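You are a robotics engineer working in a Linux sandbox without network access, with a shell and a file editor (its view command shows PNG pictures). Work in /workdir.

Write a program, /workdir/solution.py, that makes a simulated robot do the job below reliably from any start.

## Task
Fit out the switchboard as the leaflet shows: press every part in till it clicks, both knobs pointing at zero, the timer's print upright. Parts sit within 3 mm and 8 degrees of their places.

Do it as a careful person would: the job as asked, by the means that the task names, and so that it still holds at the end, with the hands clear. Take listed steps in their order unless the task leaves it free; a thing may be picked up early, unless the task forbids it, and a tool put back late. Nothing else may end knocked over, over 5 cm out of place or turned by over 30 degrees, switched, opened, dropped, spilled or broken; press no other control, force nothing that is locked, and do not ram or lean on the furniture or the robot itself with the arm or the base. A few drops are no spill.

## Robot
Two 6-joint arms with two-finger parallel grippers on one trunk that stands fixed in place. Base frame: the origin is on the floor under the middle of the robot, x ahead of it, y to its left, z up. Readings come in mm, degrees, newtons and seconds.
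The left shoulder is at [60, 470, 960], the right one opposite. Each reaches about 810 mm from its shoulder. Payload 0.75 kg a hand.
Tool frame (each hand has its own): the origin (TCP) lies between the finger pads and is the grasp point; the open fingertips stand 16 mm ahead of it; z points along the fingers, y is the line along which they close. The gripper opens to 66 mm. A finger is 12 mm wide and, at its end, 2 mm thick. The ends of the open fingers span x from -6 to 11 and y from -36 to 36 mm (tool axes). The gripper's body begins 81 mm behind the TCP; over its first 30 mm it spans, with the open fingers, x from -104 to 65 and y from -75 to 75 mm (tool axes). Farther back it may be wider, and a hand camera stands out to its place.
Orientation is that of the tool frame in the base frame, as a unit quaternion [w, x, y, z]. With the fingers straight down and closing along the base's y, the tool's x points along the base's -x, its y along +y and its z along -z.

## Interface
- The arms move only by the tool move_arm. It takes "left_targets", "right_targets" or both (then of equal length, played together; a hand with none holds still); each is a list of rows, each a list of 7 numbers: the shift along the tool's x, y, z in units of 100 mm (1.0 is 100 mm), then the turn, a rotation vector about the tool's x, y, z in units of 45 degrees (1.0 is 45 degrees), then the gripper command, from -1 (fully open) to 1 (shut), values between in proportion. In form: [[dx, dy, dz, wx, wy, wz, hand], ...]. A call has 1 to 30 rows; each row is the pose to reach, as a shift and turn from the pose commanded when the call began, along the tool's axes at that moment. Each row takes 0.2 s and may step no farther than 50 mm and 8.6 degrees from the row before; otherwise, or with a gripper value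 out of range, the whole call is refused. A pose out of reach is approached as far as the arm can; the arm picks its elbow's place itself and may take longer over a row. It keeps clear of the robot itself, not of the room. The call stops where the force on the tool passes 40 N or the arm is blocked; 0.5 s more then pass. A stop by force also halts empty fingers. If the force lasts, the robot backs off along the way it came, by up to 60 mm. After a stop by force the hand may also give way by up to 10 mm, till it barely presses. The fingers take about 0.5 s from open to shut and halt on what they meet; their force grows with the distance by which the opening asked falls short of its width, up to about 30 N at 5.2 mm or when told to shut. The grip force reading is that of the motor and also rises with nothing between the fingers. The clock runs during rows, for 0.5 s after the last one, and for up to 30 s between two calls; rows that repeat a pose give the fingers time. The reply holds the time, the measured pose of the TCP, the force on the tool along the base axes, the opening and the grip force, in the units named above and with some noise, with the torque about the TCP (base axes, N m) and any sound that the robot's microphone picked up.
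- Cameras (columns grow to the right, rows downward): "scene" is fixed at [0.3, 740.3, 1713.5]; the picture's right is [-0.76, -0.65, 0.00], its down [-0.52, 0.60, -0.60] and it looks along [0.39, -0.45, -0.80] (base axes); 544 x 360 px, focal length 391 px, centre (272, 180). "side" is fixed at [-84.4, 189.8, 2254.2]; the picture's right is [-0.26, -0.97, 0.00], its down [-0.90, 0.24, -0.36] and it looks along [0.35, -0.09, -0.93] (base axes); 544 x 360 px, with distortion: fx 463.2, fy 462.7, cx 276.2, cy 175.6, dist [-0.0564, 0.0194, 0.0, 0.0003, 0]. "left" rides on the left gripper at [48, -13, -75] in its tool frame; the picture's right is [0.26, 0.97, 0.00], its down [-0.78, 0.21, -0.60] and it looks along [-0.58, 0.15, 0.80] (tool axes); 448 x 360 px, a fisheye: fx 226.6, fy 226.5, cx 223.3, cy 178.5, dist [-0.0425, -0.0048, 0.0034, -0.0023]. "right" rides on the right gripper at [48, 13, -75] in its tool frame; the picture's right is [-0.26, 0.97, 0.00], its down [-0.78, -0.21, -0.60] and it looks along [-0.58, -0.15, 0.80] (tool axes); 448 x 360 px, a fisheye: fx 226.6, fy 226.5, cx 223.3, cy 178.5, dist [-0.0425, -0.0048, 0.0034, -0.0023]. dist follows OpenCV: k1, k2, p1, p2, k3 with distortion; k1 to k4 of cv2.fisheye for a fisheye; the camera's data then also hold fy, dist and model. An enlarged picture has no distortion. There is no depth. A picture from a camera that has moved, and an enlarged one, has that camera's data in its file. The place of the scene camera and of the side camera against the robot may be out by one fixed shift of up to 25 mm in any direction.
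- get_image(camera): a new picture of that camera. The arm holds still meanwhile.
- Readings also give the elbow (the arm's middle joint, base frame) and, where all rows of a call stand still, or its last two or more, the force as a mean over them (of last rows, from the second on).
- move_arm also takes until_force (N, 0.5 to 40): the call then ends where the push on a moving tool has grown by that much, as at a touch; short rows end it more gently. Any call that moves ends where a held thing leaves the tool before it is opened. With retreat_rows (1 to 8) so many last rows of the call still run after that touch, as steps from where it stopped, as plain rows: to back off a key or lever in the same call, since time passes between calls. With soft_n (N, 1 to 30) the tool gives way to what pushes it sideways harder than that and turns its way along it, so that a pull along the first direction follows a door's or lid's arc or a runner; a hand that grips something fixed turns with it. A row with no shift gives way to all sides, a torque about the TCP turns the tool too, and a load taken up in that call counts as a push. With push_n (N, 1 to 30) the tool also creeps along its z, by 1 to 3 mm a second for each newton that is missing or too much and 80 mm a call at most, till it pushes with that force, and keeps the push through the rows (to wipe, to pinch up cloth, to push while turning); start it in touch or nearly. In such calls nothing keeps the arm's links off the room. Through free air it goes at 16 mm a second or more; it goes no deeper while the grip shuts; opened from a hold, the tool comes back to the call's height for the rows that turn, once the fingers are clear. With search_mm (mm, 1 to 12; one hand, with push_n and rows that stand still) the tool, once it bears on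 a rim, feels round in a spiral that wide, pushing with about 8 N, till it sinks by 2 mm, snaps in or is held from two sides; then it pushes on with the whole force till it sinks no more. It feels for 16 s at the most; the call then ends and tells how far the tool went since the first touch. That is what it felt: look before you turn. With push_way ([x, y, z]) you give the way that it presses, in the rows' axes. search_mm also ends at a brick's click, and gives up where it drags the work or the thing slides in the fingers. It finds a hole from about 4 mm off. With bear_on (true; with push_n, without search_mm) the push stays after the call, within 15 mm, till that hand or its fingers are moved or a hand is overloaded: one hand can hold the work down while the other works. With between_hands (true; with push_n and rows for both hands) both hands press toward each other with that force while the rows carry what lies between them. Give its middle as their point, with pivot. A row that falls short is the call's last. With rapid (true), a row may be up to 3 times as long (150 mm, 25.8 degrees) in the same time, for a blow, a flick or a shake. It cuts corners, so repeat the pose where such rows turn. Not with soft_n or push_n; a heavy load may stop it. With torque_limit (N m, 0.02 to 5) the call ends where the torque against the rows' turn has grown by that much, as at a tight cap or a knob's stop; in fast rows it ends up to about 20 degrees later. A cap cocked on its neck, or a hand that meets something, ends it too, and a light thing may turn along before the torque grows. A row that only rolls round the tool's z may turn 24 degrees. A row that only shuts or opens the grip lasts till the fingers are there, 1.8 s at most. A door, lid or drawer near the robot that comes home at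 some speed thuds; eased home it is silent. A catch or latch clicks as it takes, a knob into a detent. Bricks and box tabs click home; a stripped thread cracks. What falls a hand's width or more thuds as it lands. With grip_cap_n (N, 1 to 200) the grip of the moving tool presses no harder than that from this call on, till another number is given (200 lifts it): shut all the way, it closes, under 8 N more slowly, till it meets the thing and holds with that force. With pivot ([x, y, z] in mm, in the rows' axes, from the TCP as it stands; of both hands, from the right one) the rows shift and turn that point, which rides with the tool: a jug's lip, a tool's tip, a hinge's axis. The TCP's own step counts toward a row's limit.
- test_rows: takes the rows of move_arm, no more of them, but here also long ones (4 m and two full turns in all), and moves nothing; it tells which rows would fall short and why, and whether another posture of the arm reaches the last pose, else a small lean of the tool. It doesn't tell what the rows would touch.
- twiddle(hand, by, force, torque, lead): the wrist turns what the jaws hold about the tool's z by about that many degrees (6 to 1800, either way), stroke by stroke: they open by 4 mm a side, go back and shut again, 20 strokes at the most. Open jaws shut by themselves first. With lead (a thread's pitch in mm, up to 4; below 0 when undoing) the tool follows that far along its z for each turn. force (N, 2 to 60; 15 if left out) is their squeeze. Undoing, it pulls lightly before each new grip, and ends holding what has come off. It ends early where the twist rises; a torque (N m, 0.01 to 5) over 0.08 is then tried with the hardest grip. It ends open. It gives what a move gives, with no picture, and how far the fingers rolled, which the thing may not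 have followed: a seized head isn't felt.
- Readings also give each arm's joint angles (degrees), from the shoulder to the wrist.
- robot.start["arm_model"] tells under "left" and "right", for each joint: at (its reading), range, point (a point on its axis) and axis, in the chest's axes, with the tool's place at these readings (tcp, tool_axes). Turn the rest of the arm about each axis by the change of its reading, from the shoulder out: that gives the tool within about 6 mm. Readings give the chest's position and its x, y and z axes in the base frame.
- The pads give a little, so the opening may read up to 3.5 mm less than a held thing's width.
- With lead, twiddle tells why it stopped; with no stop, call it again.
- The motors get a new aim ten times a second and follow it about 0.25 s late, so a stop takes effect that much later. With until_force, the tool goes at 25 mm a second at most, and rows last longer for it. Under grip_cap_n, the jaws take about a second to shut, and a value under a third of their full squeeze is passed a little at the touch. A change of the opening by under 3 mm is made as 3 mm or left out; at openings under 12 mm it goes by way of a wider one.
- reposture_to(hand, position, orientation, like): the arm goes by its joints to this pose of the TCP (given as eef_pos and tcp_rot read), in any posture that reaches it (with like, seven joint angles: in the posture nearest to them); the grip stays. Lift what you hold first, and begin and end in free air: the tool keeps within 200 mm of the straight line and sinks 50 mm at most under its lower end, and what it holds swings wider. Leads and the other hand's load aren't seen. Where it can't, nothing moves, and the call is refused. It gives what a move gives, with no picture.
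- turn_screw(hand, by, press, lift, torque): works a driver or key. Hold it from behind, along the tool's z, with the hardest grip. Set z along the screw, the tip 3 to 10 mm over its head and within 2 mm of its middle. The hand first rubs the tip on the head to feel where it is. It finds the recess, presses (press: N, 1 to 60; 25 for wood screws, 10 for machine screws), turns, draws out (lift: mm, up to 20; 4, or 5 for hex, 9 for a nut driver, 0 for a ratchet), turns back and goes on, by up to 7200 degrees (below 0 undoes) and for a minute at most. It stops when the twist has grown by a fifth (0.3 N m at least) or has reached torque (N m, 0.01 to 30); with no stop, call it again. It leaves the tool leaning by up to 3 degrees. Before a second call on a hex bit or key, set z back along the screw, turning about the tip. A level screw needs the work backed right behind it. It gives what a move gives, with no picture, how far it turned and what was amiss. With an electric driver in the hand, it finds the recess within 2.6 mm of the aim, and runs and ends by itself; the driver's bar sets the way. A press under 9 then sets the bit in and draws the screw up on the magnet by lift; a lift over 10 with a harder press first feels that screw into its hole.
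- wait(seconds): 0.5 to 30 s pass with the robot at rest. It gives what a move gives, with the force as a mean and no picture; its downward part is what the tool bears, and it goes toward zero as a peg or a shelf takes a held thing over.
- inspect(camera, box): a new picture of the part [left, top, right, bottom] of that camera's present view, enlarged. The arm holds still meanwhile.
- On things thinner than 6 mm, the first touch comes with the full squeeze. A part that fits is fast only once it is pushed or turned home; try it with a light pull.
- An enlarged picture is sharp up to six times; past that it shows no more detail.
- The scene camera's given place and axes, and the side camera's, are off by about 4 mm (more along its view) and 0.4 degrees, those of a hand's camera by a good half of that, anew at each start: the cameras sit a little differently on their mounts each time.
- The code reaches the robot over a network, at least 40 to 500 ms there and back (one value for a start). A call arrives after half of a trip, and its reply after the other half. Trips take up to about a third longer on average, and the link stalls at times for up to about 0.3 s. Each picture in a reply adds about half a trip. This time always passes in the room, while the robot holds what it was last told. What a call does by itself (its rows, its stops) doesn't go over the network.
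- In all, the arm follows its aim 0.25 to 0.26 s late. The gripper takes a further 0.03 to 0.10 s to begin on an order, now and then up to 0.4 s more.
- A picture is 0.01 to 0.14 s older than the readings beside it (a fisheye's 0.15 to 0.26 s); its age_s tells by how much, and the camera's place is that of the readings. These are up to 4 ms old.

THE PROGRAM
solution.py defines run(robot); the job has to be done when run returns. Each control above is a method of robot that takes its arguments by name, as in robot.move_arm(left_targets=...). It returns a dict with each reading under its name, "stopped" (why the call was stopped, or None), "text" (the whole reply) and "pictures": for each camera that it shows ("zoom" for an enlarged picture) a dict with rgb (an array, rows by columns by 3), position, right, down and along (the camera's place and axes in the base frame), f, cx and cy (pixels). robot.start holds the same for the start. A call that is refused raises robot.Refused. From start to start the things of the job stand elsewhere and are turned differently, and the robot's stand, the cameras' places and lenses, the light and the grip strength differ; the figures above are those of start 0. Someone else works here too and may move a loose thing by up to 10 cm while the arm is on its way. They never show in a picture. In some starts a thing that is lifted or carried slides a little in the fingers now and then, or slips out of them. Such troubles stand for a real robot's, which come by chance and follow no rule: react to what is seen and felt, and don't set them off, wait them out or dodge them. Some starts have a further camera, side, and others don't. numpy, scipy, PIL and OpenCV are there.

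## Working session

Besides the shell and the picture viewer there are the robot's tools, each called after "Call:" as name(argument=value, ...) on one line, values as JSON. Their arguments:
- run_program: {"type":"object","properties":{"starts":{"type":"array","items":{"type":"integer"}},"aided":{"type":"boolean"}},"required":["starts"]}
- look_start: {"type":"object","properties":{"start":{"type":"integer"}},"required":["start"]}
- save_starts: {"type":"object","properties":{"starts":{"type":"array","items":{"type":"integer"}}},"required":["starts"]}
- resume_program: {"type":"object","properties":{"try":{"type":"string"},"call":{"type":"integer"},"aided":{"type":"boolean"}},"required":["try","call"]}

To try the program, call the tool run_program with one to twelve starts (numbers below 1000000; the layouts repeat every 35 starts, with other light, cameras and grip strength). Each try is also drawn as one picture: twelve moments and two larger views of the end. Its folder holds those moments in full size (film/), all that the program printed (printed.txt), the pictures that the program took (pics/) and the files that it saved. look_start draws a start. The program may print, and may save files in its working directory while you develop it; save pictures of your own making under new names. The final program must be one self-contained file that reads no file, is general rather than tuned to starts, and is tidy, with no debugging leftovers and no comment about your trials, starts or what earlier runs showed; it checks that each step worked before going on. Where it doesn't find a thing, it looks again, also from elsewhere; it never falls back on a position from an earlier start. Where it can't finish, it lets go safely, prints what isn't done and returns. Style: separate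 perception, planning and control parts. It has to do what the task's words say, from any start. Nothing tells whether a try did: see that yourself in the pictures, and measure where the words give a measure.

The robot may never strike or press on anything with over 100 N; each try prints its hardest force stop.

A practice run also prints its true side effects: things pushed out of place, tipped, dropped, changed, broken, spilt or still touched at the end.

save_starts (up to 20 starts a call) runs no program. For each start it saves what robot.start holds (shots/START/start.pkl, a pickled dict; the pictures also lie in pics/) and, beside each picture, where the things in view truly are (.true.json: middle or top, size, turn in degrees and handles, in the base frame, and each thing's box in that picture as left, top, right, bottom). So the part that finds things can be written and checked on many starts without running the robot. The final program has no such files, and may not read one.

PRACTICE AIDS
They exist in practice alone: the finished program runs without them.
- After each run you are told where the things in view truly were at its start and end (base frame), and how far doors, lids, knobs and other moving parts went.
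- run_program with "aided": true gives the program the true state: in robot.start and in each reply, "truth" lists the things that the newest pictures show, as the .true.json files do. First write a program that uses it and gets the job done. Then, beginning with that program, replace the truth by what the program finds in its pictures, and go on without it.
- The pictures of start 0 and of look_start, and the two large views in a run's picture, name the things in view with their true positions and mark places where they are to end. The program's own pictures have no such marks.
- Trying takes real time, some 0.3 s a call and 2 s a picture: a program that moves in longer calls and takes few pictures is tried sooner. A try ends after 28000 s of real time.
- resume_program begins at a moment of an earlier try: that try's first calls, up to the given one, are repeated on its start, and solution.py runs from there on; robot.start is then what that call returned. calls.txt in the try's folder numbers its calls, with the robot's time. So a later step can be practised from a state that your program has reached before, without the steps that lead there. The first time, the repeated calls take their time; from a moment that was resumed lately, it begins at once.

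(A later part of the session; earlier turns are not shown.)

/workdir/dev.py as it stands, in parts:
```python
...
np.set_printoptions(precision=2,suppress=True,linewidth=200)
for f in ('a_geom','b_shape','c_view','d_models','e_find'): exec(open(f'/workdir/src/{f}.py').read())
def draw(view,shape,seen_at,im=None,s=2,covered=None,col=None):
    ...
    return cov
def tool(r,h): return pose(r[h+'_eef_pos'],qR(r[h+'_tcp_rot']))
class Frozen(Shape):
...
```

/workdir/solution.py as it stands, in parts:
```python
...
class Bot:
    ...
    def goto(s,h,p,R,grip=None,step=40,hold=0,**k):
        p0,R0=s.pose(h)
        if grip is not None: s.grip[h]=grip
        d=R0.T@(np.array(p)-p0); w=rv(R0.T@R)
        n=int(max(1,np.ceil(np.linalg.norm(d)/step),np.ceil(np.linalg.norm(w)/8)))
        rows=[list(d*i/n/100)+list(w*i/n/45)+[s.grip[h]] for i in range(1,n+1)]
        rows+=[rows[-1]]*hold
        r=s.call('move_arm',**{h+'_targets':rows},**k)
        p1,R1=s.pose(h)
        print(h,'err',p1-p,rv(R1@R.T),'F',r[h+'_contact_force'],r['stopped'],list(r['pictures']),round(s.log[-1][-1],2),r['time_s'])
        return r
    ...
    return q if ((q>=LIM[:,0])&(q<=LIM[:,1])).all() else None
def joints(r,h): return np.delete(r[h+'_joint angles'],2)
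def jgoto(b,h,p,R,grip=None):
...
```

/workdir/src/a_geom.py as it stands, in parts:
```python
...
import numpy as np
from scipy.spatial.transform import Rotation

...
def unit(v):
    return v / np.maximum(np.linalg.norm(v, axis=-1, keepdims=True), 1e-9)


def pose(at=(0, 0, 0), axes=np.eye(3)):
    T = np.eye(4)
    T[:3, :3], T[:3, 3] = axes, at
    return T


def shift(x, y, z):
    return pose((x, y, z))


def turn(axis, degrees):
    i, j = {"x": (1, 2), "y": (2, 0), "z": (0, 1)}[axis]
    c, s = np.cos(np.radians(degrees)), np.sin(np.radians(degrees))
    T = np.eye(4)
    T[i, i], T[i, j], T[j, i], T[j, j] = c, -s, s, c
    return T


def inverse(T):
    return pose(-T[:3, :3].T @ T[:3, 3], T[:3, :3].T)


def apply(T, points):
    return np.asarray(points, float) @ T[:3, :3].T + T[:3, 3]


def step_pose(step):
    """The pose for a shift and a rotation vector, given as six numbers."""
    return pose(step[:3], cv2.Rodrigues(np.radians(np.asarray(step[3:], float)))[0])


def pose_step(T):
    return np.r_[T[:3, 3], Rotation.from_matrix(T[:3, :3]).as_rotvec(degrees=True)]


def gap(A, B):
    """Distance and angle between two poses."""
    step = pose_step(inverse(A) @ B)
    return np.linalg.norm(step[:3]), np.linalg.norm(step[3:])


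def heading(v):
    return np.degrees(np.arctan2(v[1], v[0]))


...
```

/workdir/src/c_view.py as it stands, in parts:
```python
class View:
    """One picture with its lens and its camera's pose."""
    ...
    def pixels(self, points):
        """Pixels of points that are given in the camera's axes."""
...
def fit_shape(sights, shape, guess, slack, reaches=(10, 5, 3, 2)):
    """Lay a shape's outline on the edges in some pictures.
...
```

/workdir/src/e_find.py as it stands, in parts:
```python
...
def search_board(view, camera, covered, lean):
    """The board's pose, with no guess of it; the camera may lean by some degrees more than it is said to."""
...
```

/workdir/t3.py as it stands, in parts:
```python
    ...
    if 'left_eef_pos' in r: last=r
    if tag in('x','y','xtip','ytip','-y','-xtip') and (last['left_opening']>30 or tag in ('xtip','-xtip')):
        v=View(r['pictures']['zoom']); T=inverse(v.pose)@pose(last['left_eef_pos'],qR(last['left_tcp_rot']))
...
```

```bash
cd /workdir; cat > src/f_kin.py <<'E'
# ======================================================================================
# The arms: kinematics, the gripper's shape and the calibration against the board.
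# ======================================================================================

SIDES = ("left", "right")
UPPER_ARM, FOREARM, HAND_LENGTH = (59.55, 300.0), 300.0, 199.7
FULL_OPENING = 66.0
DOWN = turn("y", 180)
# The +y finger of a shut gripper in slices: z, x from, x to, y from, y to
FINGER = ((16, -2.5, 7.5, 0, 1.5), (-39, -17.5, 22.5, 3, 25), (-56, -24, 33, 4, 27), (-85, -24, 33, 4, 27))
# Rail, wrist, camera housing and hand camera: x, y and z ranges
GRIPPER_BODY = (((-30, 25), (-76, 76), (-115, -81)), ((-38, 38), (-35, 35), (-230, -115)),
                ((-113, -56), (-26, 26), (-148, -98)), ((40, 66), (-26, 26), (-90, -66)))


class Linkage:
    """Kinematics of one arm."""

    def __init__(self, model, chest):
        turning = [i for i, axis in enumerate(model["axis"]) if np.linalg.norm(axis) > 0.5]
        self.turning = turning
        self.limits = np.array(model["range"])[turning]
        self.shoulder = np.array(model["point"][1]) + chest
        self.sense = np.sign(model["axis"][0][2])

    def frames(self, q):
        """The pose of each joint (its axis: z, y, y, z, y, z) and at last that of the tool."""
        s = self.sense
        links = (pose(self.shoulder) @ turn("z", s * q[0]), turn("y", q[1]),
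                 shift(UPPER_ARM[0], 0, UPPER_ARM[1]) @ turn("y", q[2]),
                 shift(0, 0, FOREARM) @ turn("z", s * q[3]), turn("y", q[4]), turn("z", s * q[5]),
                 shift(0, 0, HAND_LENGTH))
        return list(itertools.accumulate(links, np.matmul))

    def forward(self, q):
        return self.frames(q)[-1]

    def jacobian(self, q, point=None):
        """Shift (mm) and turn (degrees) of a point that rides on the tool, per degree of each joint."""
        *joints, tool = self.frames(q)
        axes = np.array([T[:3, 1] if i in (1, 2, 4) else self.sense * T[:3, 2] for i, T in enumerate(joints)])
        levers = (tool[:3, 3] if point is None else point) - np.array([T[:3, 3] for T in joints])
        return np.r_[np.radians(np.cross(axes, levers)).T, axes.T]

    def solve(self, tool):
        """The joint angles for a pose, elbow up and wrist bent forward; None if it is too far."""
        wrist = tool[:3, 3] - HAND_LENGTH * tool[:3, 2] - self.shoulder
        upper, crank = np.hypot(*UPPER_ARM), np.arctan2(*UPPER_ARM)
        cos = (wrist @ wrist - upper ** 2 - FOREARM ** 2) / (2 * upper * FOREARM)
        if abs(cos) > 1:
            return None
        bend = np.arccos(cos)
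        lift = (np.arctan2(np.hypot(*wrist[:2]), wrist[2]) - crank
                - np.arctan2(FOREARM * np.sin(bend), upper + FOREARM * cos))
        waist, shoulder, elbow = heading(wrist), np.degrees(lift), np.degrees(bend + crank)
        M = (turn("z", waist) @ turn("y", shoulder + elbow)).T @ tool
        return np.array([self.sense * waist, shoulder, elbow, self.sense * heading(M[:2, 2]),
                         np.degrees(np.arccos(np.clip(M[2, 2], -1, 1))),
                         self.sense * heading((-M[2, 0], M[2, 1]))])

    def sharpen(self, q, tool):
        """Coarsely read joint angles, brought in line with the finer reading of the tool's pose."""
        for _ in range(2):
            now = self.forward(q)
            miss = np.r_[tool[:3, 3] - now[:3, 3], pose_step(tool @ inverse(now))[3:]]
            J = self.jacobian(q)
            q = q + np.linalg.solve(J.T @ J + 0.02 * np.eye(6), J.T @ miss)
        return q


def finger_corners(opening, side):
    return np.array([(x, side * (opening / 2 + y), z) for z, *span in FINGER
                     for x in span[:2] for y in span[2:]])


def finger_cover(mount, opening, grow=2.0):
    """A test for the points (camera's axes) that the gripper hides from its own camera."""
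    hulls = [ConvexHull(finger_corners(opening, side)).equations for side in (-1, 1)]
    eye = mount[:3, 3]

    def covered(points):
        points = apply(mount, points)
        hidden = points[:, 2] < -70
        for planes in hulls:
            closing = (points - eye) @ planes[:, :3].T
            at = -(planes[:, :3] @ eye + planes[:, 3] - grow) / np.where(abs(closing) < 1e-9, 1e-9, closing)
            near, far = np.where(closing < 0, at, -1).max(1), np.where(closing > 0, at, 9).min(1)
            hidden |= (near < far) & (near < 1) & (far > 0)
        return hidden

    return covered


class Calibration:
    """Joint offsets, hand-camera mounts and the board's pose, from all sightings of the board."""

    ARM_SLACK = np.array([1, 0.6, 0.6, 4, 3, 4, 2.5, 2.5, 4, 0.3, 0.3, 0.3])
    NOISE = np.diag([0.35, 0.35, 0.35, 0.13, 0.13, 0.1]) ** 2

    def __init__(self, linkages, mounts, board):
        self.linkages, self.given_mounts = linkages, mounts
        self.slack = np.r_[200, 200, 15, 30, self.ARM_SLACK, self.ARM_SLACK]
        self.prior = np.r_[board[:2, 3], TABLE_HEIGHT + BOARD_SIZE[2], heading(board[:2, 0]), np.zeros(24)]
        self.values = self.prior.copy()
        self.sightings = []

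    def _arm(self, side, values=None):
        at = 4 + 12 * SIDES.index(side)
        return (self.values if values is None else values)[at:at + 12]

    def board(self, values=None):
        values = self.values if values is None else values
        return pose(values[:3]) @ turn("z", values[3])

    def offsets(self, side):
        return self._arm(side)[:6]

    def mount(self, side, values=None):
        return self.given_mounts[side] @ step_pose(self._arm(side, values)[6:])

    def camera(self, side, q, values=None):
        return self.linkages[side].forward(q + self._arm(side, values)[:6]) @ self.mount(side, values)

    def _miss(self, values, side, q, seen_at, whiten):
        expected = inverse(self.camera(side, q, values)) @ self.board(values)
        return whiten @ pose_step(inverse(seen_at) @ expected)

    def add(self, side, q, seen_at, spread):
        """Take in the board's pose as a hand's camera saw it, with that pose's covariance."""
        eye = inverse(seen_at)[:3, 3]
        about_eye = np.eye(6)
        about_eye[:3, 3:] = np.radians(np.cross(eye, np.eye(3))).T
        whiten = np.linalg.inv(np.linalg.cholesky(spread + about_eye @ self.NOISE @ about_eye.T))
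        self.sightings.append((side, q, seen_at, whiten))
        for _ in range(3):
            normal = np.diag(1 / self.slack ** 2)
            rhs = normal @ (self.prior - self.values)
            for sighting in self.sightings:
                miss = self._miss(self.values, *sighting)
                J = np.zeros((6, len(self.values)))
                first = 4 + 12 * SIDES.index(sighting[0])
                for i in (*range(4), *range(first, first + 12)):
                    J[:, i] = (self._miss(self.values + 0.01 * np.eye(28)[i], *sighting) - miss) / 0.01
                weight = 1 / (1 + miss @ miss / 30) if sighting is not self.sightings[-1] or _ else 1.0
                normal += weight * J.T @ J
                rhs -= weight * J.T @ miss
            self.values = self.values + np.linalg.solve(normal, rhs)


E
sed -i 's/^from scipy.spatial.transform import Rotation/from scipy.spatial import ConvexHull\nfrom scipy.spatial.transform import Rotation/' src/a_geom.py
cat > src/g_arm.py <<'E'
class Arm:
    """One arm.  Joint angles are as read; poses are true ones, by way of the calibration."""

    def __init__(self, robot, side):
        self.robot, self.side = robot, side
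        self.linkage = Linkage(robot.start["arm_model"][side], np.array([0, 0, robot.start["chest position"][2]]))
        self.calibration = None
        self.note(robot.start)
        self.given_mount = inverse(self.read_pose) @ View(robot.start["pictures"][side]).pose
        self.aim = self.q.copy()
        self.grip = -1.0

    def note(self, reply):
        w, x, y, z = reply[self.side + "_tcp_rot"]
        self.read_pose = pose(reply[self.side + "_eef_pos"], Rotation.from_quat([x, y, z, w]).as_matrix())
        read = np.array(reply[self.side + "_joint angles"])[self.linkage.turning]
        self.q = self.linkage.sharpen(read, self.read_pose)
        self.opening = reply[self.side + "_opening"]
        self.force = np.array(reply[self.side + "_contact_force"])
        self.reply = reply

    @property
    def tool(self):
        return self.linkage.forward(self.q + self.calibration.offsets(self.side))

    def joints_for(self, tool):
        q = self.linkage.solve(tool)
        return None if q is None else q - self.calibration.offsets(self.side)

    def reset(self, q):
        tool = self.linkage.forward(q)
        x, y, z, w = Rotation.from_matrix(tool[:3, :3]).as_quat()
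        self.note(self.robot.reposture_to(hand=self.side, position=tool[:3, 3].tolist(), orientation=[w, x, y, z],
                                          like=np.insert(q, 2, 0).tolist()))
        self.aim = np.array(q)

    def play(self, aims, pace=45.0):
        rows, last = [], self.aim
        for aim in aims:
            n = 1
            while True:
                part = [last + (aim - last) * i / n for i in range(n + 1)]
                poses = [self.linkage.forward(q) for q in part]
                steps = np.array([gap(a, b) for a, b in zip(poses, poses[1:])])
                excess = max(steps[:, 0].max() / pace, steps[:, 1].max() / 8.2)
                if excess <= 1:
                    break
                n = max(n + 1, int(n * excess))
            rows += part[1:]
            last = aim
        for i in range(0, len(rows), 30):
            back = inverse(self.linkage.forward(self.aim))
            targets = [[*(pose_step(back @ self.linkage.forward(q)) / ([100] * 3 + [45] * 3)).tolist(), self.grip]
                       for q in rows[i:i + 30]]
            self.note(self.robot.move_arm(**{self.side + "_targets": targets}))
            self.aim = rows[i:i + 30][-1]
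            if self.reply["stopped"]:
                print("STOPPED", self.reply["stopped"])

    def look(self, box=None):
        if box is None:
            view = View(self.robot.get_image(camera=self.side)["pictures"][self.side])
        else:
            view = View(self.robot.inspect(camera=self.side, box=[int(b) for b in box])["pictures"]["zoom"])
        self.q = self.linkage.sharpen(self.q, view.pose @ inverse(self.given_mount))
        mount = self.calibration.mount(self.side)
        return view, self.tool @ mount, finger_cover(mount, self.opening)


E
cat > rec.py <<'E'

import pickle as _pk, time as _time
class _Rec:
    def __init__(s,r): s._r=r; s.start=r.start; s.Refused=r.Refused; s.log=[]
    def __getattr__(s,n):
        def f(**k):
            try: r=getattr(s._r,n)(**k)
            except s.Refused as e:
                s.log.append((n,'refused',k,str(e),0)); raise
            s.log.append((n,_TAG[0],k,r,0)); return r
        return f
_TAG=['']; _D=[]
_run=run
def run(robot):
    R=_Rec(robot)
    try: _run(R)
    finally: _pk.dump((R.start,R.log),open('log.pkl','wb')); _pk.dump(_D,open('D.pkl','wb'))
E
cat > exp1.py <<'E'
def run(robot):
    np.set_printoptions(precision=2,suppress=True,linewidth=200)
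    arms={s:Arm(robot,s) for s in SIDES}; rng=np.random.default_rng(0)
    truth=robot.start['truth']
    a=arms['right']; v=View(robot.start['pictures']['right'])
    T,su,sp=search_board(v,v.pose,finger_cover(a.given_mount,66),4)
    cal=Calibration({s:arms[s].linkage for s in SIDES},{s:arms[s].given_mount for s in SIDES},T)
    for a in arms.values(): a.calibration=cal
    cal.add('right',arms['right'].q,inverse(v.pose)@T,sp)
    park={s:arms[s].linkage.solve(shift(250,g*650,1020)@turn('z',g*40)@DOWN) for s,g in (('left',1),('right',-1))}
    for s in SIDES: arms[s].reset(park[s])
    for s,g in (('left',1),('right',-1)):
        a=arms[s]; B=cal.board(); first=s=='left'; n=0
        while n<7:
            tl=B@shift(rng.uniform(-90,0),g*rng.uniform(30,170),rng.uniform(100,170))@turn('x',-g*rng.uniform(0,45))@turn('y',rng.uniform(-20,10))@turn('z',rng.uniform(-100,100))@DOWN
            q=a.joints_for(tl)
            if q is None or q[2]<30 or abs(q[3])>90 or abs(q[5])>160 or q[4]<20: continue
            cam=tl@cal.mount(s); d=apply(inverse(cam),B[:3,3]); 
            if d[1]>0.2*d[2] or unit(d)[2]<.75: continue
            n+=1; a.play([q,q]); sight=a.look()
            if first: T,su,sp=search_board(*sight,4); first=False
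            else: T,su,sp=fit_shape([sight],BOARD,cal.board(),(8,8,8,2,2,2),(14,9,5,3,2))
            e=pose_step(inverse(cal.board())@T)
            if su>.5: cal.add(s,a.q,inverse(sight[1])@T,sp)
            print(s,'%.2f'%su,e)
        print(cal.values)
        for t in truth:
            if 'leaf' in t['name'] or t['centre'][1]*g<120 or t['centre'][0]>620: continue
            n=0
            for k in range(300):
                tl=pose(t['centre'])@turn('z',rng.uniform(0,360))@turn('y',rng.uniform(-25,45))@shift(0,0,70)@DOWN
                q=a.joints_for(tl)
                if q is None or q[2]<30 or abs(q[3])>90 or abs(q[5])>160 or q[4]<20: continue
                P=apply(tl,[(x,y,z) for b in GRIPPER_BODY for x in b[0] for y in b[1] for z in b[2]]+[(0,35,16),(0,-35,16)])
                if P[:,0].max()>660 or P[:-2,2].min()<820 or (P[-2:,2].min()<812 and abs(P[-2:,1]-B[1,3]).min()<200): continue
                up=lambda T: a.joints_for(shift(0,0,90)@T)
                if up(tl) is None: continue
                sg=rng.choice([-1,1],6); sg[1]=1 if n%2 else -1
                st=np.array([1.2,4,3,2.5,2.5,2.5])*sg
                if sg[1]<0: q=q-[0,4,0,0,0,0]
                a.play([a.aim-[0,9,0,0,0,0],up(tl),q-st,q-st,q-st*.4,q-st*.3,q-st*.2,q-st*.1,q,q,q])
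                _D.append((s,a.aim,a.q,sg,np.r_[a.force,a.reply[s+'_torque']]))
                view,cam,cov=a.look(); c=apply(inverse(cam),[t['centre']]); u=view.pixels(c)[0]; w=226*48/np.linalg.norm(c)
                z=a.look([u[0]-w,u[1]-w,u[0]+w,u[1]+w])
                _D.append(('part',t,robot.log[-2][3]['pictures'][s],robot.log[-1][3]['pictures']['zoom'],cam,cal.mount(s),cal.board()))
                n+=1
                if n==4: break
        a.play([a.aim-[0,12,0,0,0,0],park[s]])
E
cat src/[a-g]_*.py exp1.py rec.py > solution.py; sed -i "s/'d_models','e_find')/'d_models','e_find','f_kin')/" dev.py
```

```text
(no output)
```

Call:
run_program(starts=[8,25], aided=true)

```text
start 8: the program ran to its end; ended at 276 s after 136 calls; force stops 0; side effects: none; picture: runs/011_start8/film.png
truly, at the start (base frame, mm): porcelain fuse middle [584.0, 191.0, 752.0], turned 30.0 degrees; porcelain fuse middle [361.0, 265.0, 752.0], turned 116.0 degrees; small fuse middle [445.0, 217.0, 750.0], turned -137.0 degrees; relay middle [300.0, -2.0, 751.0], turned 67.0 degrees; relay middle [584.0, -334.0, 751.0], turned 64.0 degrees; timer middle [367.0, -404.0, 762.0], turned -45.0 degrees; red lamp lens middle [660.0, 262.0, 750.0], turned -117.0 degrees; yellow lamp lens middle [599.0, -80.0, 750.0], turned 22.0 degrees; green lamp lens middle [488.0, 332.0, 750.0], turned -147.0 degrees; heat knob middle [524.0, -321.0, 750.0], turned 179.0 degrees; heat knob middle [443.0, -367.0, 750.0], turned -161.0 degrees
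truly, at the end (base frame, mm): porcelain fuse middle [584.0, 191.0, 752.0], turned 30.0 degrees; porcelain fuse middle [361.0, 265.0, 752.0], turned 116.0 degrees; small fuse middle [445.0, 217.0, 750.0], turned -137.0 degrees; relay middle [300.0, -2.0, 751.0], turned 67.0 degrees; relay middle [584.0, -334.0, 751.0], turned 64.0 degrees; timer middle [367.0, -404.0, 762.0], turned -45.0 degrees; red lamp lens middle [660.0, 262.0, 750.0], turned -117.0 degrees; yellow lamp lens middle [599.0, -80.0, 750.0], turned 22.0 degrees; green lamp lens middle [488.0, 332.0, 750.0], turned -147.0 degrees; heat knob middle [524.0, -321.0, 750.0], turned 179.0 degrees; heat knob middle [443.0, -367.0, 750.0], turned -161.0 degrees
left 0.71 [ 7.79 -1.79 11.33 -2.31 -2.53  0.34]
left 0.81 [ 2.06  7.1  -2.5   0.77  0.29  0.58]
left 0.78 [ 0.03  0.86 -0.27  0.08 -0.05  0.18]
left 0.78 [ 0.09  0.4   0.18 -0.05  0.1  -0.1 ]
left 0.75 [ 0.48  0.04 -0.02 -0.1  -0.13 -0.09]
left 0.78 [-0.44  0.02 -0.07  0.06 -0.01  0.  ]
left 0.71 [-0.64 -1.12  1.68 -0.06 -0.12 -0.2 ]
[450.92 -56.03 778.74  -0.48   0.75   0.19   0.14  -1.99   0.25   4.61  -1.56  -0.55  -0.44   0.1    0.02   0.    -0.03   0.33   0.2   -2.44   2.83  -2.07   0.25   0.04   0.96   0.01  -0.02  -0.04]
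right 0.74 [-1.33 -1.84  0.93  0.47 -0.19 -0.01]
right 0.75 [-0.95  0.3   0.53  0.23 -0.01 -0.08]
right 0.74 [-0.63 -0.24  0.2   0.14 -0.07  0.2 ]
right 0.76 [ 1.29  0.47  2.02  0.18  0.08 -0.1 ]
right 0.65 [-1.03 -0.89 -0.82  0.25  0.37  0.12]
right 0.71 [ 0.08 -1.27 -0.92 -0.22 -0.13 -0.02]
right 0.67 [-0.2  -1.28 -0.57 -0.18  0.13 -0.11]
[448.43 -59.06 779.26  -0.55   1.14   0.19   0.06  -1.99   0.17   4.91  -1.85  -0.54  -0.28   0.08   0.06   0.04   0.21   0.51  -0.35  -2.47   3.45  -1.8   -1.11  -0.1    1.93   0.06  -0.21  -0.16]

start 25: the program ran to its end; ended at 260 s after 124 calls; force stops 0; side effects: none; picture: runs/011_start25/film.png
truly, at the start (base frame, mm): porcelain fuse middle [593.0, 223.0, 752.0], turned 134.0 degrees; porcelain fuse middle [436.0, 408.0, 752.0], turned 88.0 degrees; small fuse middle [507.0, 299.0, 750.0], turned -48.0 degrees; relay middle [272.0, 73.0, 751.0], turned 42.0 degrees; relay middle [428.0, -179.0, 751.0], turned -29.0 degrees; timer middle [376.0, -333.0, 762.0], turned -37.0 degrees; red lamp lens middle [582.0, 300.0, 750.0], turned 42.0 degrees; yellow lamp lens middle [282.0, 191.0, 750.0], turned 87.0 degrees; green lamp lens middle [680.0, 335.0, 750.0], turned 113.0 degrees; heat knob middle [531.0, -187.0, 750.0], turned 14.0 degrees; heat knob middle [500.0, -253.0, 750.0], turned -151.0 degrees
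truly, at the end (base frame, mm): porcelain fuse middle [593.0, 223.0, 752.0], turned 134.0 degrees; porcelain fuse middle [436.0, 408.0, 752.0], turned 88.0 degrees; small fuse middle [507.0, 299.0, 750.0], turned -48.0 degrees; relay middle [272.0, 73.0, 751.0], turned 42.0 degrees; relay middle [428.0, -179.0, 751.0], turned -29.0 degrees; timer middle [376.0, -333.0, 762.0], turned -37.0 degrees; red lamp lens middle [582.0, 300.0, 750.0], turned 42.0 degrees; yellow lamp lens middle [282.0, 191.0, 750.0], turned 87.0 degrees; green lamp lens middle [680.0, 335.0, 750.0], turned 113.0 degrees; heat knob middle [531.0, -187.0, 750.0], turned 14.0 degrees; heat knob middle [500.0, -253.0, 750.0], turned -151.0 degrees
left 0.66 [ 3.63 -8.63 14.8  -2.79 -1.49 -0.51]
left 0.77 [-0.37  3.17 -0.9  -0.    0.41 -0.14]
left 0.76 [-0.74  1.07 -0.18 -0.15  0.09 -0.06]
left 0.76 [-0.34  1.05 -0.72  0.33  0.02  0.12]
left 0.73 [ 0.18 -0.76  0.37 -0.11  0.13 -0.14]
left 0.70 [ 0.26 -0.04  0.32 -0.14 -0.09 -0.14]
left 0.76 [-0.75 -0.4   0.32  0.04  0.15  0.12]
[459.86  49.8  780.18   0.52   0.37   0.3   -0.38  -3.19   0.23   3.44  -1.35  -1.02  -0.78  -0.    -0.03  -0.03   0.34  -0.05  -0.12   0.2   -1.86   0.5    0.47  -0.03  -0.39  -0.01   0.    -0.  ]
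right 0.78 [-1.9  -0.82 -1.41 -0.2  -0.06  0.08]
right 0.78 [ 0.97 -0.49 -0.19 -0.08 -0.3  -0.14]
right 0.85 [ 0.43  0.17  1.15 -0.13 -0.2  -0.18]
right 0.78 [-0.    0.66  0.53  0.16 -0.01  0.22]
right 0.80 [ 0.35 -0.55  0.29 -0.09  0.04 -0.16]
right 0.76 [ 0.42 -0.11  0.64 -0.09  0.05  0.01]
right 0.79 [-0.05  0.58  0.94 -0.1   0.07 -0.07]
[458.17  49.17 781.8    0.19   0.52   0.2   -0.38  -3.18   0.38   3.3   -1.32  -0.44  -1.45   0.    -0.02  -0.02   0.52  -0.06  -0.49   0.25  -1.35   0.98  -0.11  -0.7   -0.56  -0.07  -0.04  -0.02]
```

```bash
cd /workdir && ls && wc -l src/*.py && cat src/a_geom.py src/b_shape.py src/c_view.py
```

```text
boards.pkl
dev.py
exp1.py
g1.pkl
kin.py
pics
probe_lib.py
rec.py
runs
shots
solution.py
src
start0
t1.py
t2.py
t3.py
t4.out
t4.py
t5.py
t6.py
t7.py
t8.py
tools.py
v
   65 src/a_geom.py
  119 src/b_shape.py
  131 src/c_view.py
   35 src/d_models.py
   53 src/e_find.py
  149 src/f_kin.py
   69 src/g_arm.py
  621 total
import itertools

import cv2
import numpy as np
from scipy.spatial import ConvexHull
from scipy.spatial.transform import Rotation


# ======================================================================================
# Geometry.  Lengths are mm, angles degrees, poses 4x4 matrices.
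# ======================================================================================

def unit(v):
    return v / np.maximum(np.linalg.norm(v, axis=-1, keepdims=True), 1e-9)


def pose(at=(0, 0, 0), axes=np.eye(3)):
    T = np.eye(4)
    T[:3, :3], T[:3, 3] = axes, at
    return T


def shift(x, y, z):
    return pose((x, y, z))


def turn(axis, degrees):
    i, j = {"x": (1, 2), "y": (2, 0), "z": (0, 1)}[axis]
    c, s = np.cos(np.radians(degrees)), np.sin(np.radians(degrees))
    T = np.eye(4)
    T[i, i], T[i, j], T[j, i], T[j, j] = c, -s, s, c
    return T


def inverse(T):
    return pose(-T[:3, :3].T @ T[:3, 3], T[:3, :3].T)


def apply(T, points):
    return np.asarray(points, float) @ T[:3, :3].T + T[:3, 3]


def step_pose(step):
    """The pose for a shift and a rotation vector, given as six numbers."""
    return pose(step[:3], cv2.Rodrigues(np.radians(np.asarray(step[3:], float)))[0])


def pose_step(T):
    return np.r_[T[:3, 3], Rotation.from_matrix(T[:3, :3]).as_rotvec(degrees=True)]


def gap(A, B):
    """Distance and angle between two poses."""
    step = pose_step(inverse(A) @ B)
    return np.linalg.norm(step[:3]), np.linalg.norm(step[3:])


def heading(v):
    return np.degrees(np.arctan2(v[1], v[0]))


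def wrap(degrees, period=360.0):
    return (degrees + period / 2) % period - period / 2


class Shape:
    """A rigid thing made of rounded boxes, upright cylinders and dark marks on top faces.

    boxes: (middle, size, rounding); cylinders: (x, y, radius, bottom, top, rounding);
    patches: (middle, size, sign) and discs: (middle, radius, sign) are flat, and darker (sign 1)
    or lighter (sign -1) than what is round them.
    """

    def __init__(self, boxes=(), cylinders=(), patches=(), discs=(), spacing=2.0):
        self.boxes = [(np.array(c, float), np.array(s, float) / 2, r) for c, s, r in boxes]
        self.cylinders = list(cylinders)
        self.spacing = spacing
        ridges = [e for box in self.boxes for e in self._box_ridges(*box)]
        ridges += [e for cylinder in self.cylinders for e in self._rims(*cylinder)]
        self.ridges = [np.concatenate(column) for column in zip(*ridges)]
        marks = [e for patch in patches for e in self._patch_edges(*patch)]
        marks += [self._disc_edge(*disc) for disc in discs]
        self.marks = [np.concatenate(column) for column in zip(*marks)]

    def _along(self, half):
        n = int(np.clip(np.sqrt(half * 8) / self.spacing * 2, 2, 60))
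        return ((np.arange(n) + 0.5) / n * 2 - 1)[:, None] * half

    def _round(self, radius):
        n = int(np.clip(np.sqrt(radius) * 16 / self.spacing, 8, 60))
        angle = (np.arange(n) + 0.5) / n * 2 * np.pi
        return np.c_[np.cos(angle), np.sin(angle), 0 * angle]

    def _box_ridges(self, middle, half, r):
        axes = np.eye(3)
        for k, si, sj in itertools.product(range(3), (-1, 1), (-1, 1)):
            i, j = (k + 1) % 3, (k + 2) % 3
            core = middle + si * (half[i] - r) * axes[i] + sj * (half[j] - r) * axes[j]
            core = core + self._along(half[k] - r) * axes[k]
            ones = np.ones((len(core), 1))
            yield core, ones * si * axes[i], ones * sj * axes[j], ones * r

    def _rims(self, x, y, radius, bottom, top, r):
        out = self._round(radius)
        ones = np.ones((len(out), 1))
        for z, way, rounding in ((top, 1, r), (bottom, -1, 0.0)):
            core = np.array([x, y, z - way * rounding]) + out * (radius - rounding)
            yield core, out, ones * [0, 0, way], ones * rounding

    def _patch_edges(self, middle, size, sign):
        axes = np.eye(3)
        for i, way in itertools.product(range(2), (-1, 1)):
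            at = middle + way * size[i] / 2 * axes[i] + self._along(size[1 - i] / 2) * axes[1 - i]
            yield at, np.ones((len(at), 1)) * way * sign * axes[i]

    def _disc_edge(self, middle, radius, sign):
        out = self._round(radius)
        return middle + out * radius, out * sign

    def outline(self, eye):
        """Edge points as seen from eye: (points, tangents, outward directions, kind, seen).

        Kind 0 is a silhouette, 1 a crease between two faces, 2 a mark that is lighter outward.
        """
        parts = []
        if self.ridges:
            core, a, b, r = self.ridges
            ray = eye - core
            da, db = (ray * a).sum(1, keepdims=True), (ray * b).sum(1, keepdims=True)
            crease = (da > 0) & (db > 0)
            out = unit(np.where(crease, a + b, a * np.abs(db) + b * np.abs(da)))
            grazing = np.minimum(da, db) < 0.08 * np.linalg.norm(ray, axis=1, keepdims=True)
            sharp = ~crease | ((r < 1.1) & ~grazing)
            seen = ((da > 0) | (db > 0)) & sharp
            parts.append((core + r * out, np.cross(a, b), out, crease[:, 0] * 1, seen[:, 0]))
        for x, y, radius, bottom, top, r in self.cylinders:
            z = self._along((top - r - bottom) / 2) + (top - r + bottom) / 2
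            flat = (eye - [x, y, 0]) * [1, 1, 0]
            cos = min(radius / max(np.linalg.norm(flat), 1e-6), 1.0)
            for way in (-1, 1):
                out = unit(flat) * cos + way * np.sqrt(1 - cos ** 2) * np.cross([0, 0, 1], unit(flat))
                ones = np.ones((len(z), 1))
                parts.append((np.array([x, y, 0]) + radius * out + z * [0, 0, 1], ones * [0, 0, 1],
                              ones * out, np.zeros(len(z), int),
                              np.full(len(z), cos < 1 and top - r - bottom > 4)))
        if self.marks:
            at, out = self.marks
            parts.append((at, np.cross([0, 0, 1], out), out, np.full(len(at), 2),
                          unit(eye - at)[:, 2] > 0.25))
        return [np.concatenate(column) for column in zip(*parts)]

    def hides(self, eye, points, grow=0.0):
        """Which of the points this shape covers, seen from eye."""
        ray = points - eye
        ray = np.where(np.abs(ray) < 1e-9, 1e-9, ray)
        covered = np.zeros(len(points), bool)
        for middle, half, r in self.boxes:
            half = half + grow - 0.3 * r
            a, b = (middle - half - eye) / ray, (middle + half - eye) / ray
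            near, far = np.minimum(a, b).max(1), np.maximum(a, b).min(1)
            covered |= (near < far) & (near < 1) & (far > 0)
        for x, y, radius, bottom, top, r in self.cylinders:
            flat, off = ray[:, :2], eye[:2] - [x, y]
            aa, bb = (flat ** 2).sum(1), flat @ off
            root = bb ** 2 - aa * (off @ off - (radius + grow - 0.3 * r) ** 2)
            width = np.sqrt(np.maximum(root, 0))
            a, b = (bottom - grow - eye[2]) / ray[:, 2], (top + grow - 0.3 * r - eye[2]) / ray[:, 2]
            near = np.maximum((-bb - width) / aa, np.minimum(a, b))
            far = np.minimum((-bb + width) / aa, np.maximum(a, b))
            covered |= (root > 0) & (near < far) & (near < 1) & (far > 0)
        return covered

    def distance(self, points):
        """Distance of each point from the shape, below zero inside it."""
        best = np.full(len(points), np.inf)
        offsets = [np.abs(points - middle) - half for middle, half, _ in self.boxes]
        offsets += [np.c_[np.hypot(points[:, 0] - x, points[:, 1] - y) - radius,
                          np.abs(points[:, 2] - (top + bottom) / 2) - (top - bottom) / 2]
                    for x, y, radius, bottom, top, _ in self.cylinders]
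        for d in offsets:
            best = np.minimum(best, np.linalg.norm(np.maximum(d, 0), axis=1) + np.minimum(d.max(1), 0))
        return best


class View:
    """One picture with its lens and its camera's pose."""

    def __init__(self, picture):
        self.rgb = np.asarray(picture["rgb"])
        self.model, self.dist = picture.get("model"), picture.get("dist")
        self.focal = np.array([picture["f"], picture.get("fy", picture["f"])], float)
        self.centre = np.array([picture["cx"], picture["cy"]], float) - 0.5
        axes = np.array([picture["right"], picture["down"], picture["along"]], float).T
        self.pose = pose(picture["position"], Rotation.from_matrix(axes).as_matrix())
        self.tone = cv2.GaussianBlur(self.rgb.astype(np.float32) / 255, (0, 0), 0.7)

    def pixels(self, points):
        """Pixels of points that are given in the camera's axes."""
        if self.model == "fisheye":
            r = np.maximum(np.hypot(points[:, 0], points[:, 1]), 1e-9)
            angle = np.minimum(np.arctan2(r, points[:, 2]), 1.4)
            bent = angle * (1 + sum(k * angle ** (2 * i + 2) for i, k in enumerate(self.dist)))
            flat = points[:, :2] * (bent / r)[:, None]
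        else:
            flat = points[:, :2] / np.maximum(points[:, 2:], 1e-3)
            if self.dist is not None:
                k1, k2, p1, p2, k3 = self.dist
                x, y = flat.T
                r2 = np.minimum(x * x + y * y, 2.0)
                flat = flat * (1 + r2 * (k1 + r2 * (k2 + r2 * k3)))[:, None] + np.c_[
                    2 * p1 * x * y + p2 * (r2 + 2 * x * x), p1 * (r2 + 2 * y * y) + 2 * p2 * x * y]
        return flat * self.focal + self.centre

    def shows(self, points, border=3):
        """Which points (camera's axes) fall inside the picture."""
        uv = self.pixels(points)
        size = np.array(self.rgb.shape[1::-1])
        inside = ((uv > border) & (uv < size - 1 - border)).all(1) & (points[:, 2] > 10)
        if self.model == "fisheye":
            inside &= np.linalg.norm(uv - self.centre, axis=1) < 0.495 * size[0] - border
        return inside

    def sample(self, image, uv):
        uv = uv.astype(np.float32)
        return cv2.remap(image, uv[..., 0], uv[..., 1], cv2.INTER_LINEAR, borderMode=cv2.BORDER_REPLICATE)


class EdgeMatch:
    """The edges of a picture that lie near a shape's outline, for one guess of its pose."""

    def __init__(self, view, shape, seen_at, reach, covered=None):
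        eye = inverse(seen_at)[:3, 3]
        points, tangents, outward, kind, seen = shape.outline(eye)
        self.index = np.flatnonzero(seen & view.shows(apply(seen_at, points)))
        self.index = self.index[~shape.hides(eye, points[self.index], grow=-0.15)]
        if covered is not None and len(self.index):
            self.index = self.index[~covered(apply(seen_at, points[self.index]))]
        points, tangents, outward, kind = (a[self.index] for a in (points, tangents, outward, kind))
        self.points, self.kind, self.view, self.seen_at = points, kind, view, seen_at
        self.count = len(points)
        if not self.count:
            return
        self.uv = self._pixels(points)
        along = unit(self._pixels(points + 0.1 * tangents) - self.uv)
        self.normal = along[:, ::-1] * [1, -1]
        outward = self._pixels(points + 0.1 * outward) - self.uv
        self.normal *= np.where((outward * self.normal).sum(1) < 0, -1, 1)[:, None]
        self._find_edges(along, int(np.ceil(reach)) + 1)
        self.slope = np.stack([((self._pixels(apply(step_pose(0.01 * e), points)) - self.uv)
                                * self.normal).sum(1) / 0.01 for e in np.eye(6)], 1)

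    def _pixels(self, points):
        return self.view.pixels(apply(self.seen_at, points))

    def _find_edges(self, along, reach):
        steps = np.arange(-reach - 0.5, reach + 1)
        line = self.uv[:, None] + steps[None, :, None] * self.normal[:, None]
        profile = sum(self.view.sample(self.view.tone, line + s * along[:, None]) for s in (-1.5, 0, 1.5)) / 3
        change = np.diff(profile, axis=1) / np.sqrt(4 * profile.mean((1, 2), keepdims=True) + 0.1)
        grey = change.mean(2)
        hue = np.linalg.norm(change - grey[..., None], axis=2)
        response = np.where(self.kind[:, None] == 2, np.maximum(grey, 0), np.hypot(grey, 1.5 * hue))
        before, middle, after = response[:, :-2], response[:, 1:-1], response[:, 2:]
        peak = (middle > before) & (middle >= after)
        strength = np.where(peak, middle ** 2 / (middle ** 2 + 0.015 ** 2), 0)
        offset = np.arange(1 - reach, reach) + np.clip(
            0.5 * (before - after) / np.minimum(before - 2 * middle + after, -1e-9), -0.5, 0.5)
        best = np.argsort(-np.where(peak, middle, 0), axis=1)[:, :4]
        self.offset = np.take_along_axis(offset, best, 1)
        self.strength = np.take_along_axis(strength, best, 1)

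    def pull(self, step, sigma):
        """Each point's offset to its edge and its weight, once the shape has moved by step."""
        miss = self.offset - (self.slope @ step)[:, None]
        weight = self.strength * np.exp(-0.5 * (miss / sigma) ** 2)
        total = weight.sum(1)
        offset = (weight * self.offset).sum(1) / np.maximum(total, 1e-12)
        return offset, total / (total + 0.15) * np.where(self.kind == 1, 0.4, 1.0)

    def support(self, sigma=1.0):
        """The share of the outline that lies on an edge."""
        if not self.count:
            return 0.0
        near = (self.strength * np.exp(-0.5 * (self.offset / sigma) ** 2)).max(1)
        return np.average(near, weights=np.where(self.kind == 1, 0.3, 1.0))


def fit_shape(sights, shape, guess, slack, reaches=(10, 5, 3, 2)):
    """Lay a shape's outline on the edges in some pictures.

    sights: (view, camera's pose, covered) each; slack: how far the guess may be off, along and about
    the shape's own axes.  Gives the pose, the share of outline found and the pose's spread.
    """
    T, prior = guess, np.diag(1 / np.asarray(slack, float) ** 2)
    normal = prior
    for reach in reaches:
        matches = [EdgeMatch(view, shape, inverse(camera) @ T, reach, covered)
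                   for view, camera, covered in sights]
        matches = [m for m in matches if m.count]
        moved, step = pose_step(inverse(guess) @ T), np.zeros(6)
        for sigma in np.geomspace(reach / 2, max(reach / 5, 0.7), 6):
            normal, rhs = prior.copy(), -prior @ moved
            for m in matches:
                offset, weight = m.pull(step, sigma)
                weighted = m.slope.T * weight / (2 * sigma) ** 2
                normal += weighted @ m.slope
                rhs += weighted @ offset
            step = np.linalg.solve(normal, rhs)
        T = T @ step_pose(step)
    matches = [EdgeMatch(view, shape, inverse(camera) @ T, 3, covered) for view, camera, covered in sights]
    count = sum(m.count for m in matches)
    support = sum(m.support() * m.count for m in matches) / count if count > 12 else 0.0
    return T, support, np.linalg.inv(normal)
```

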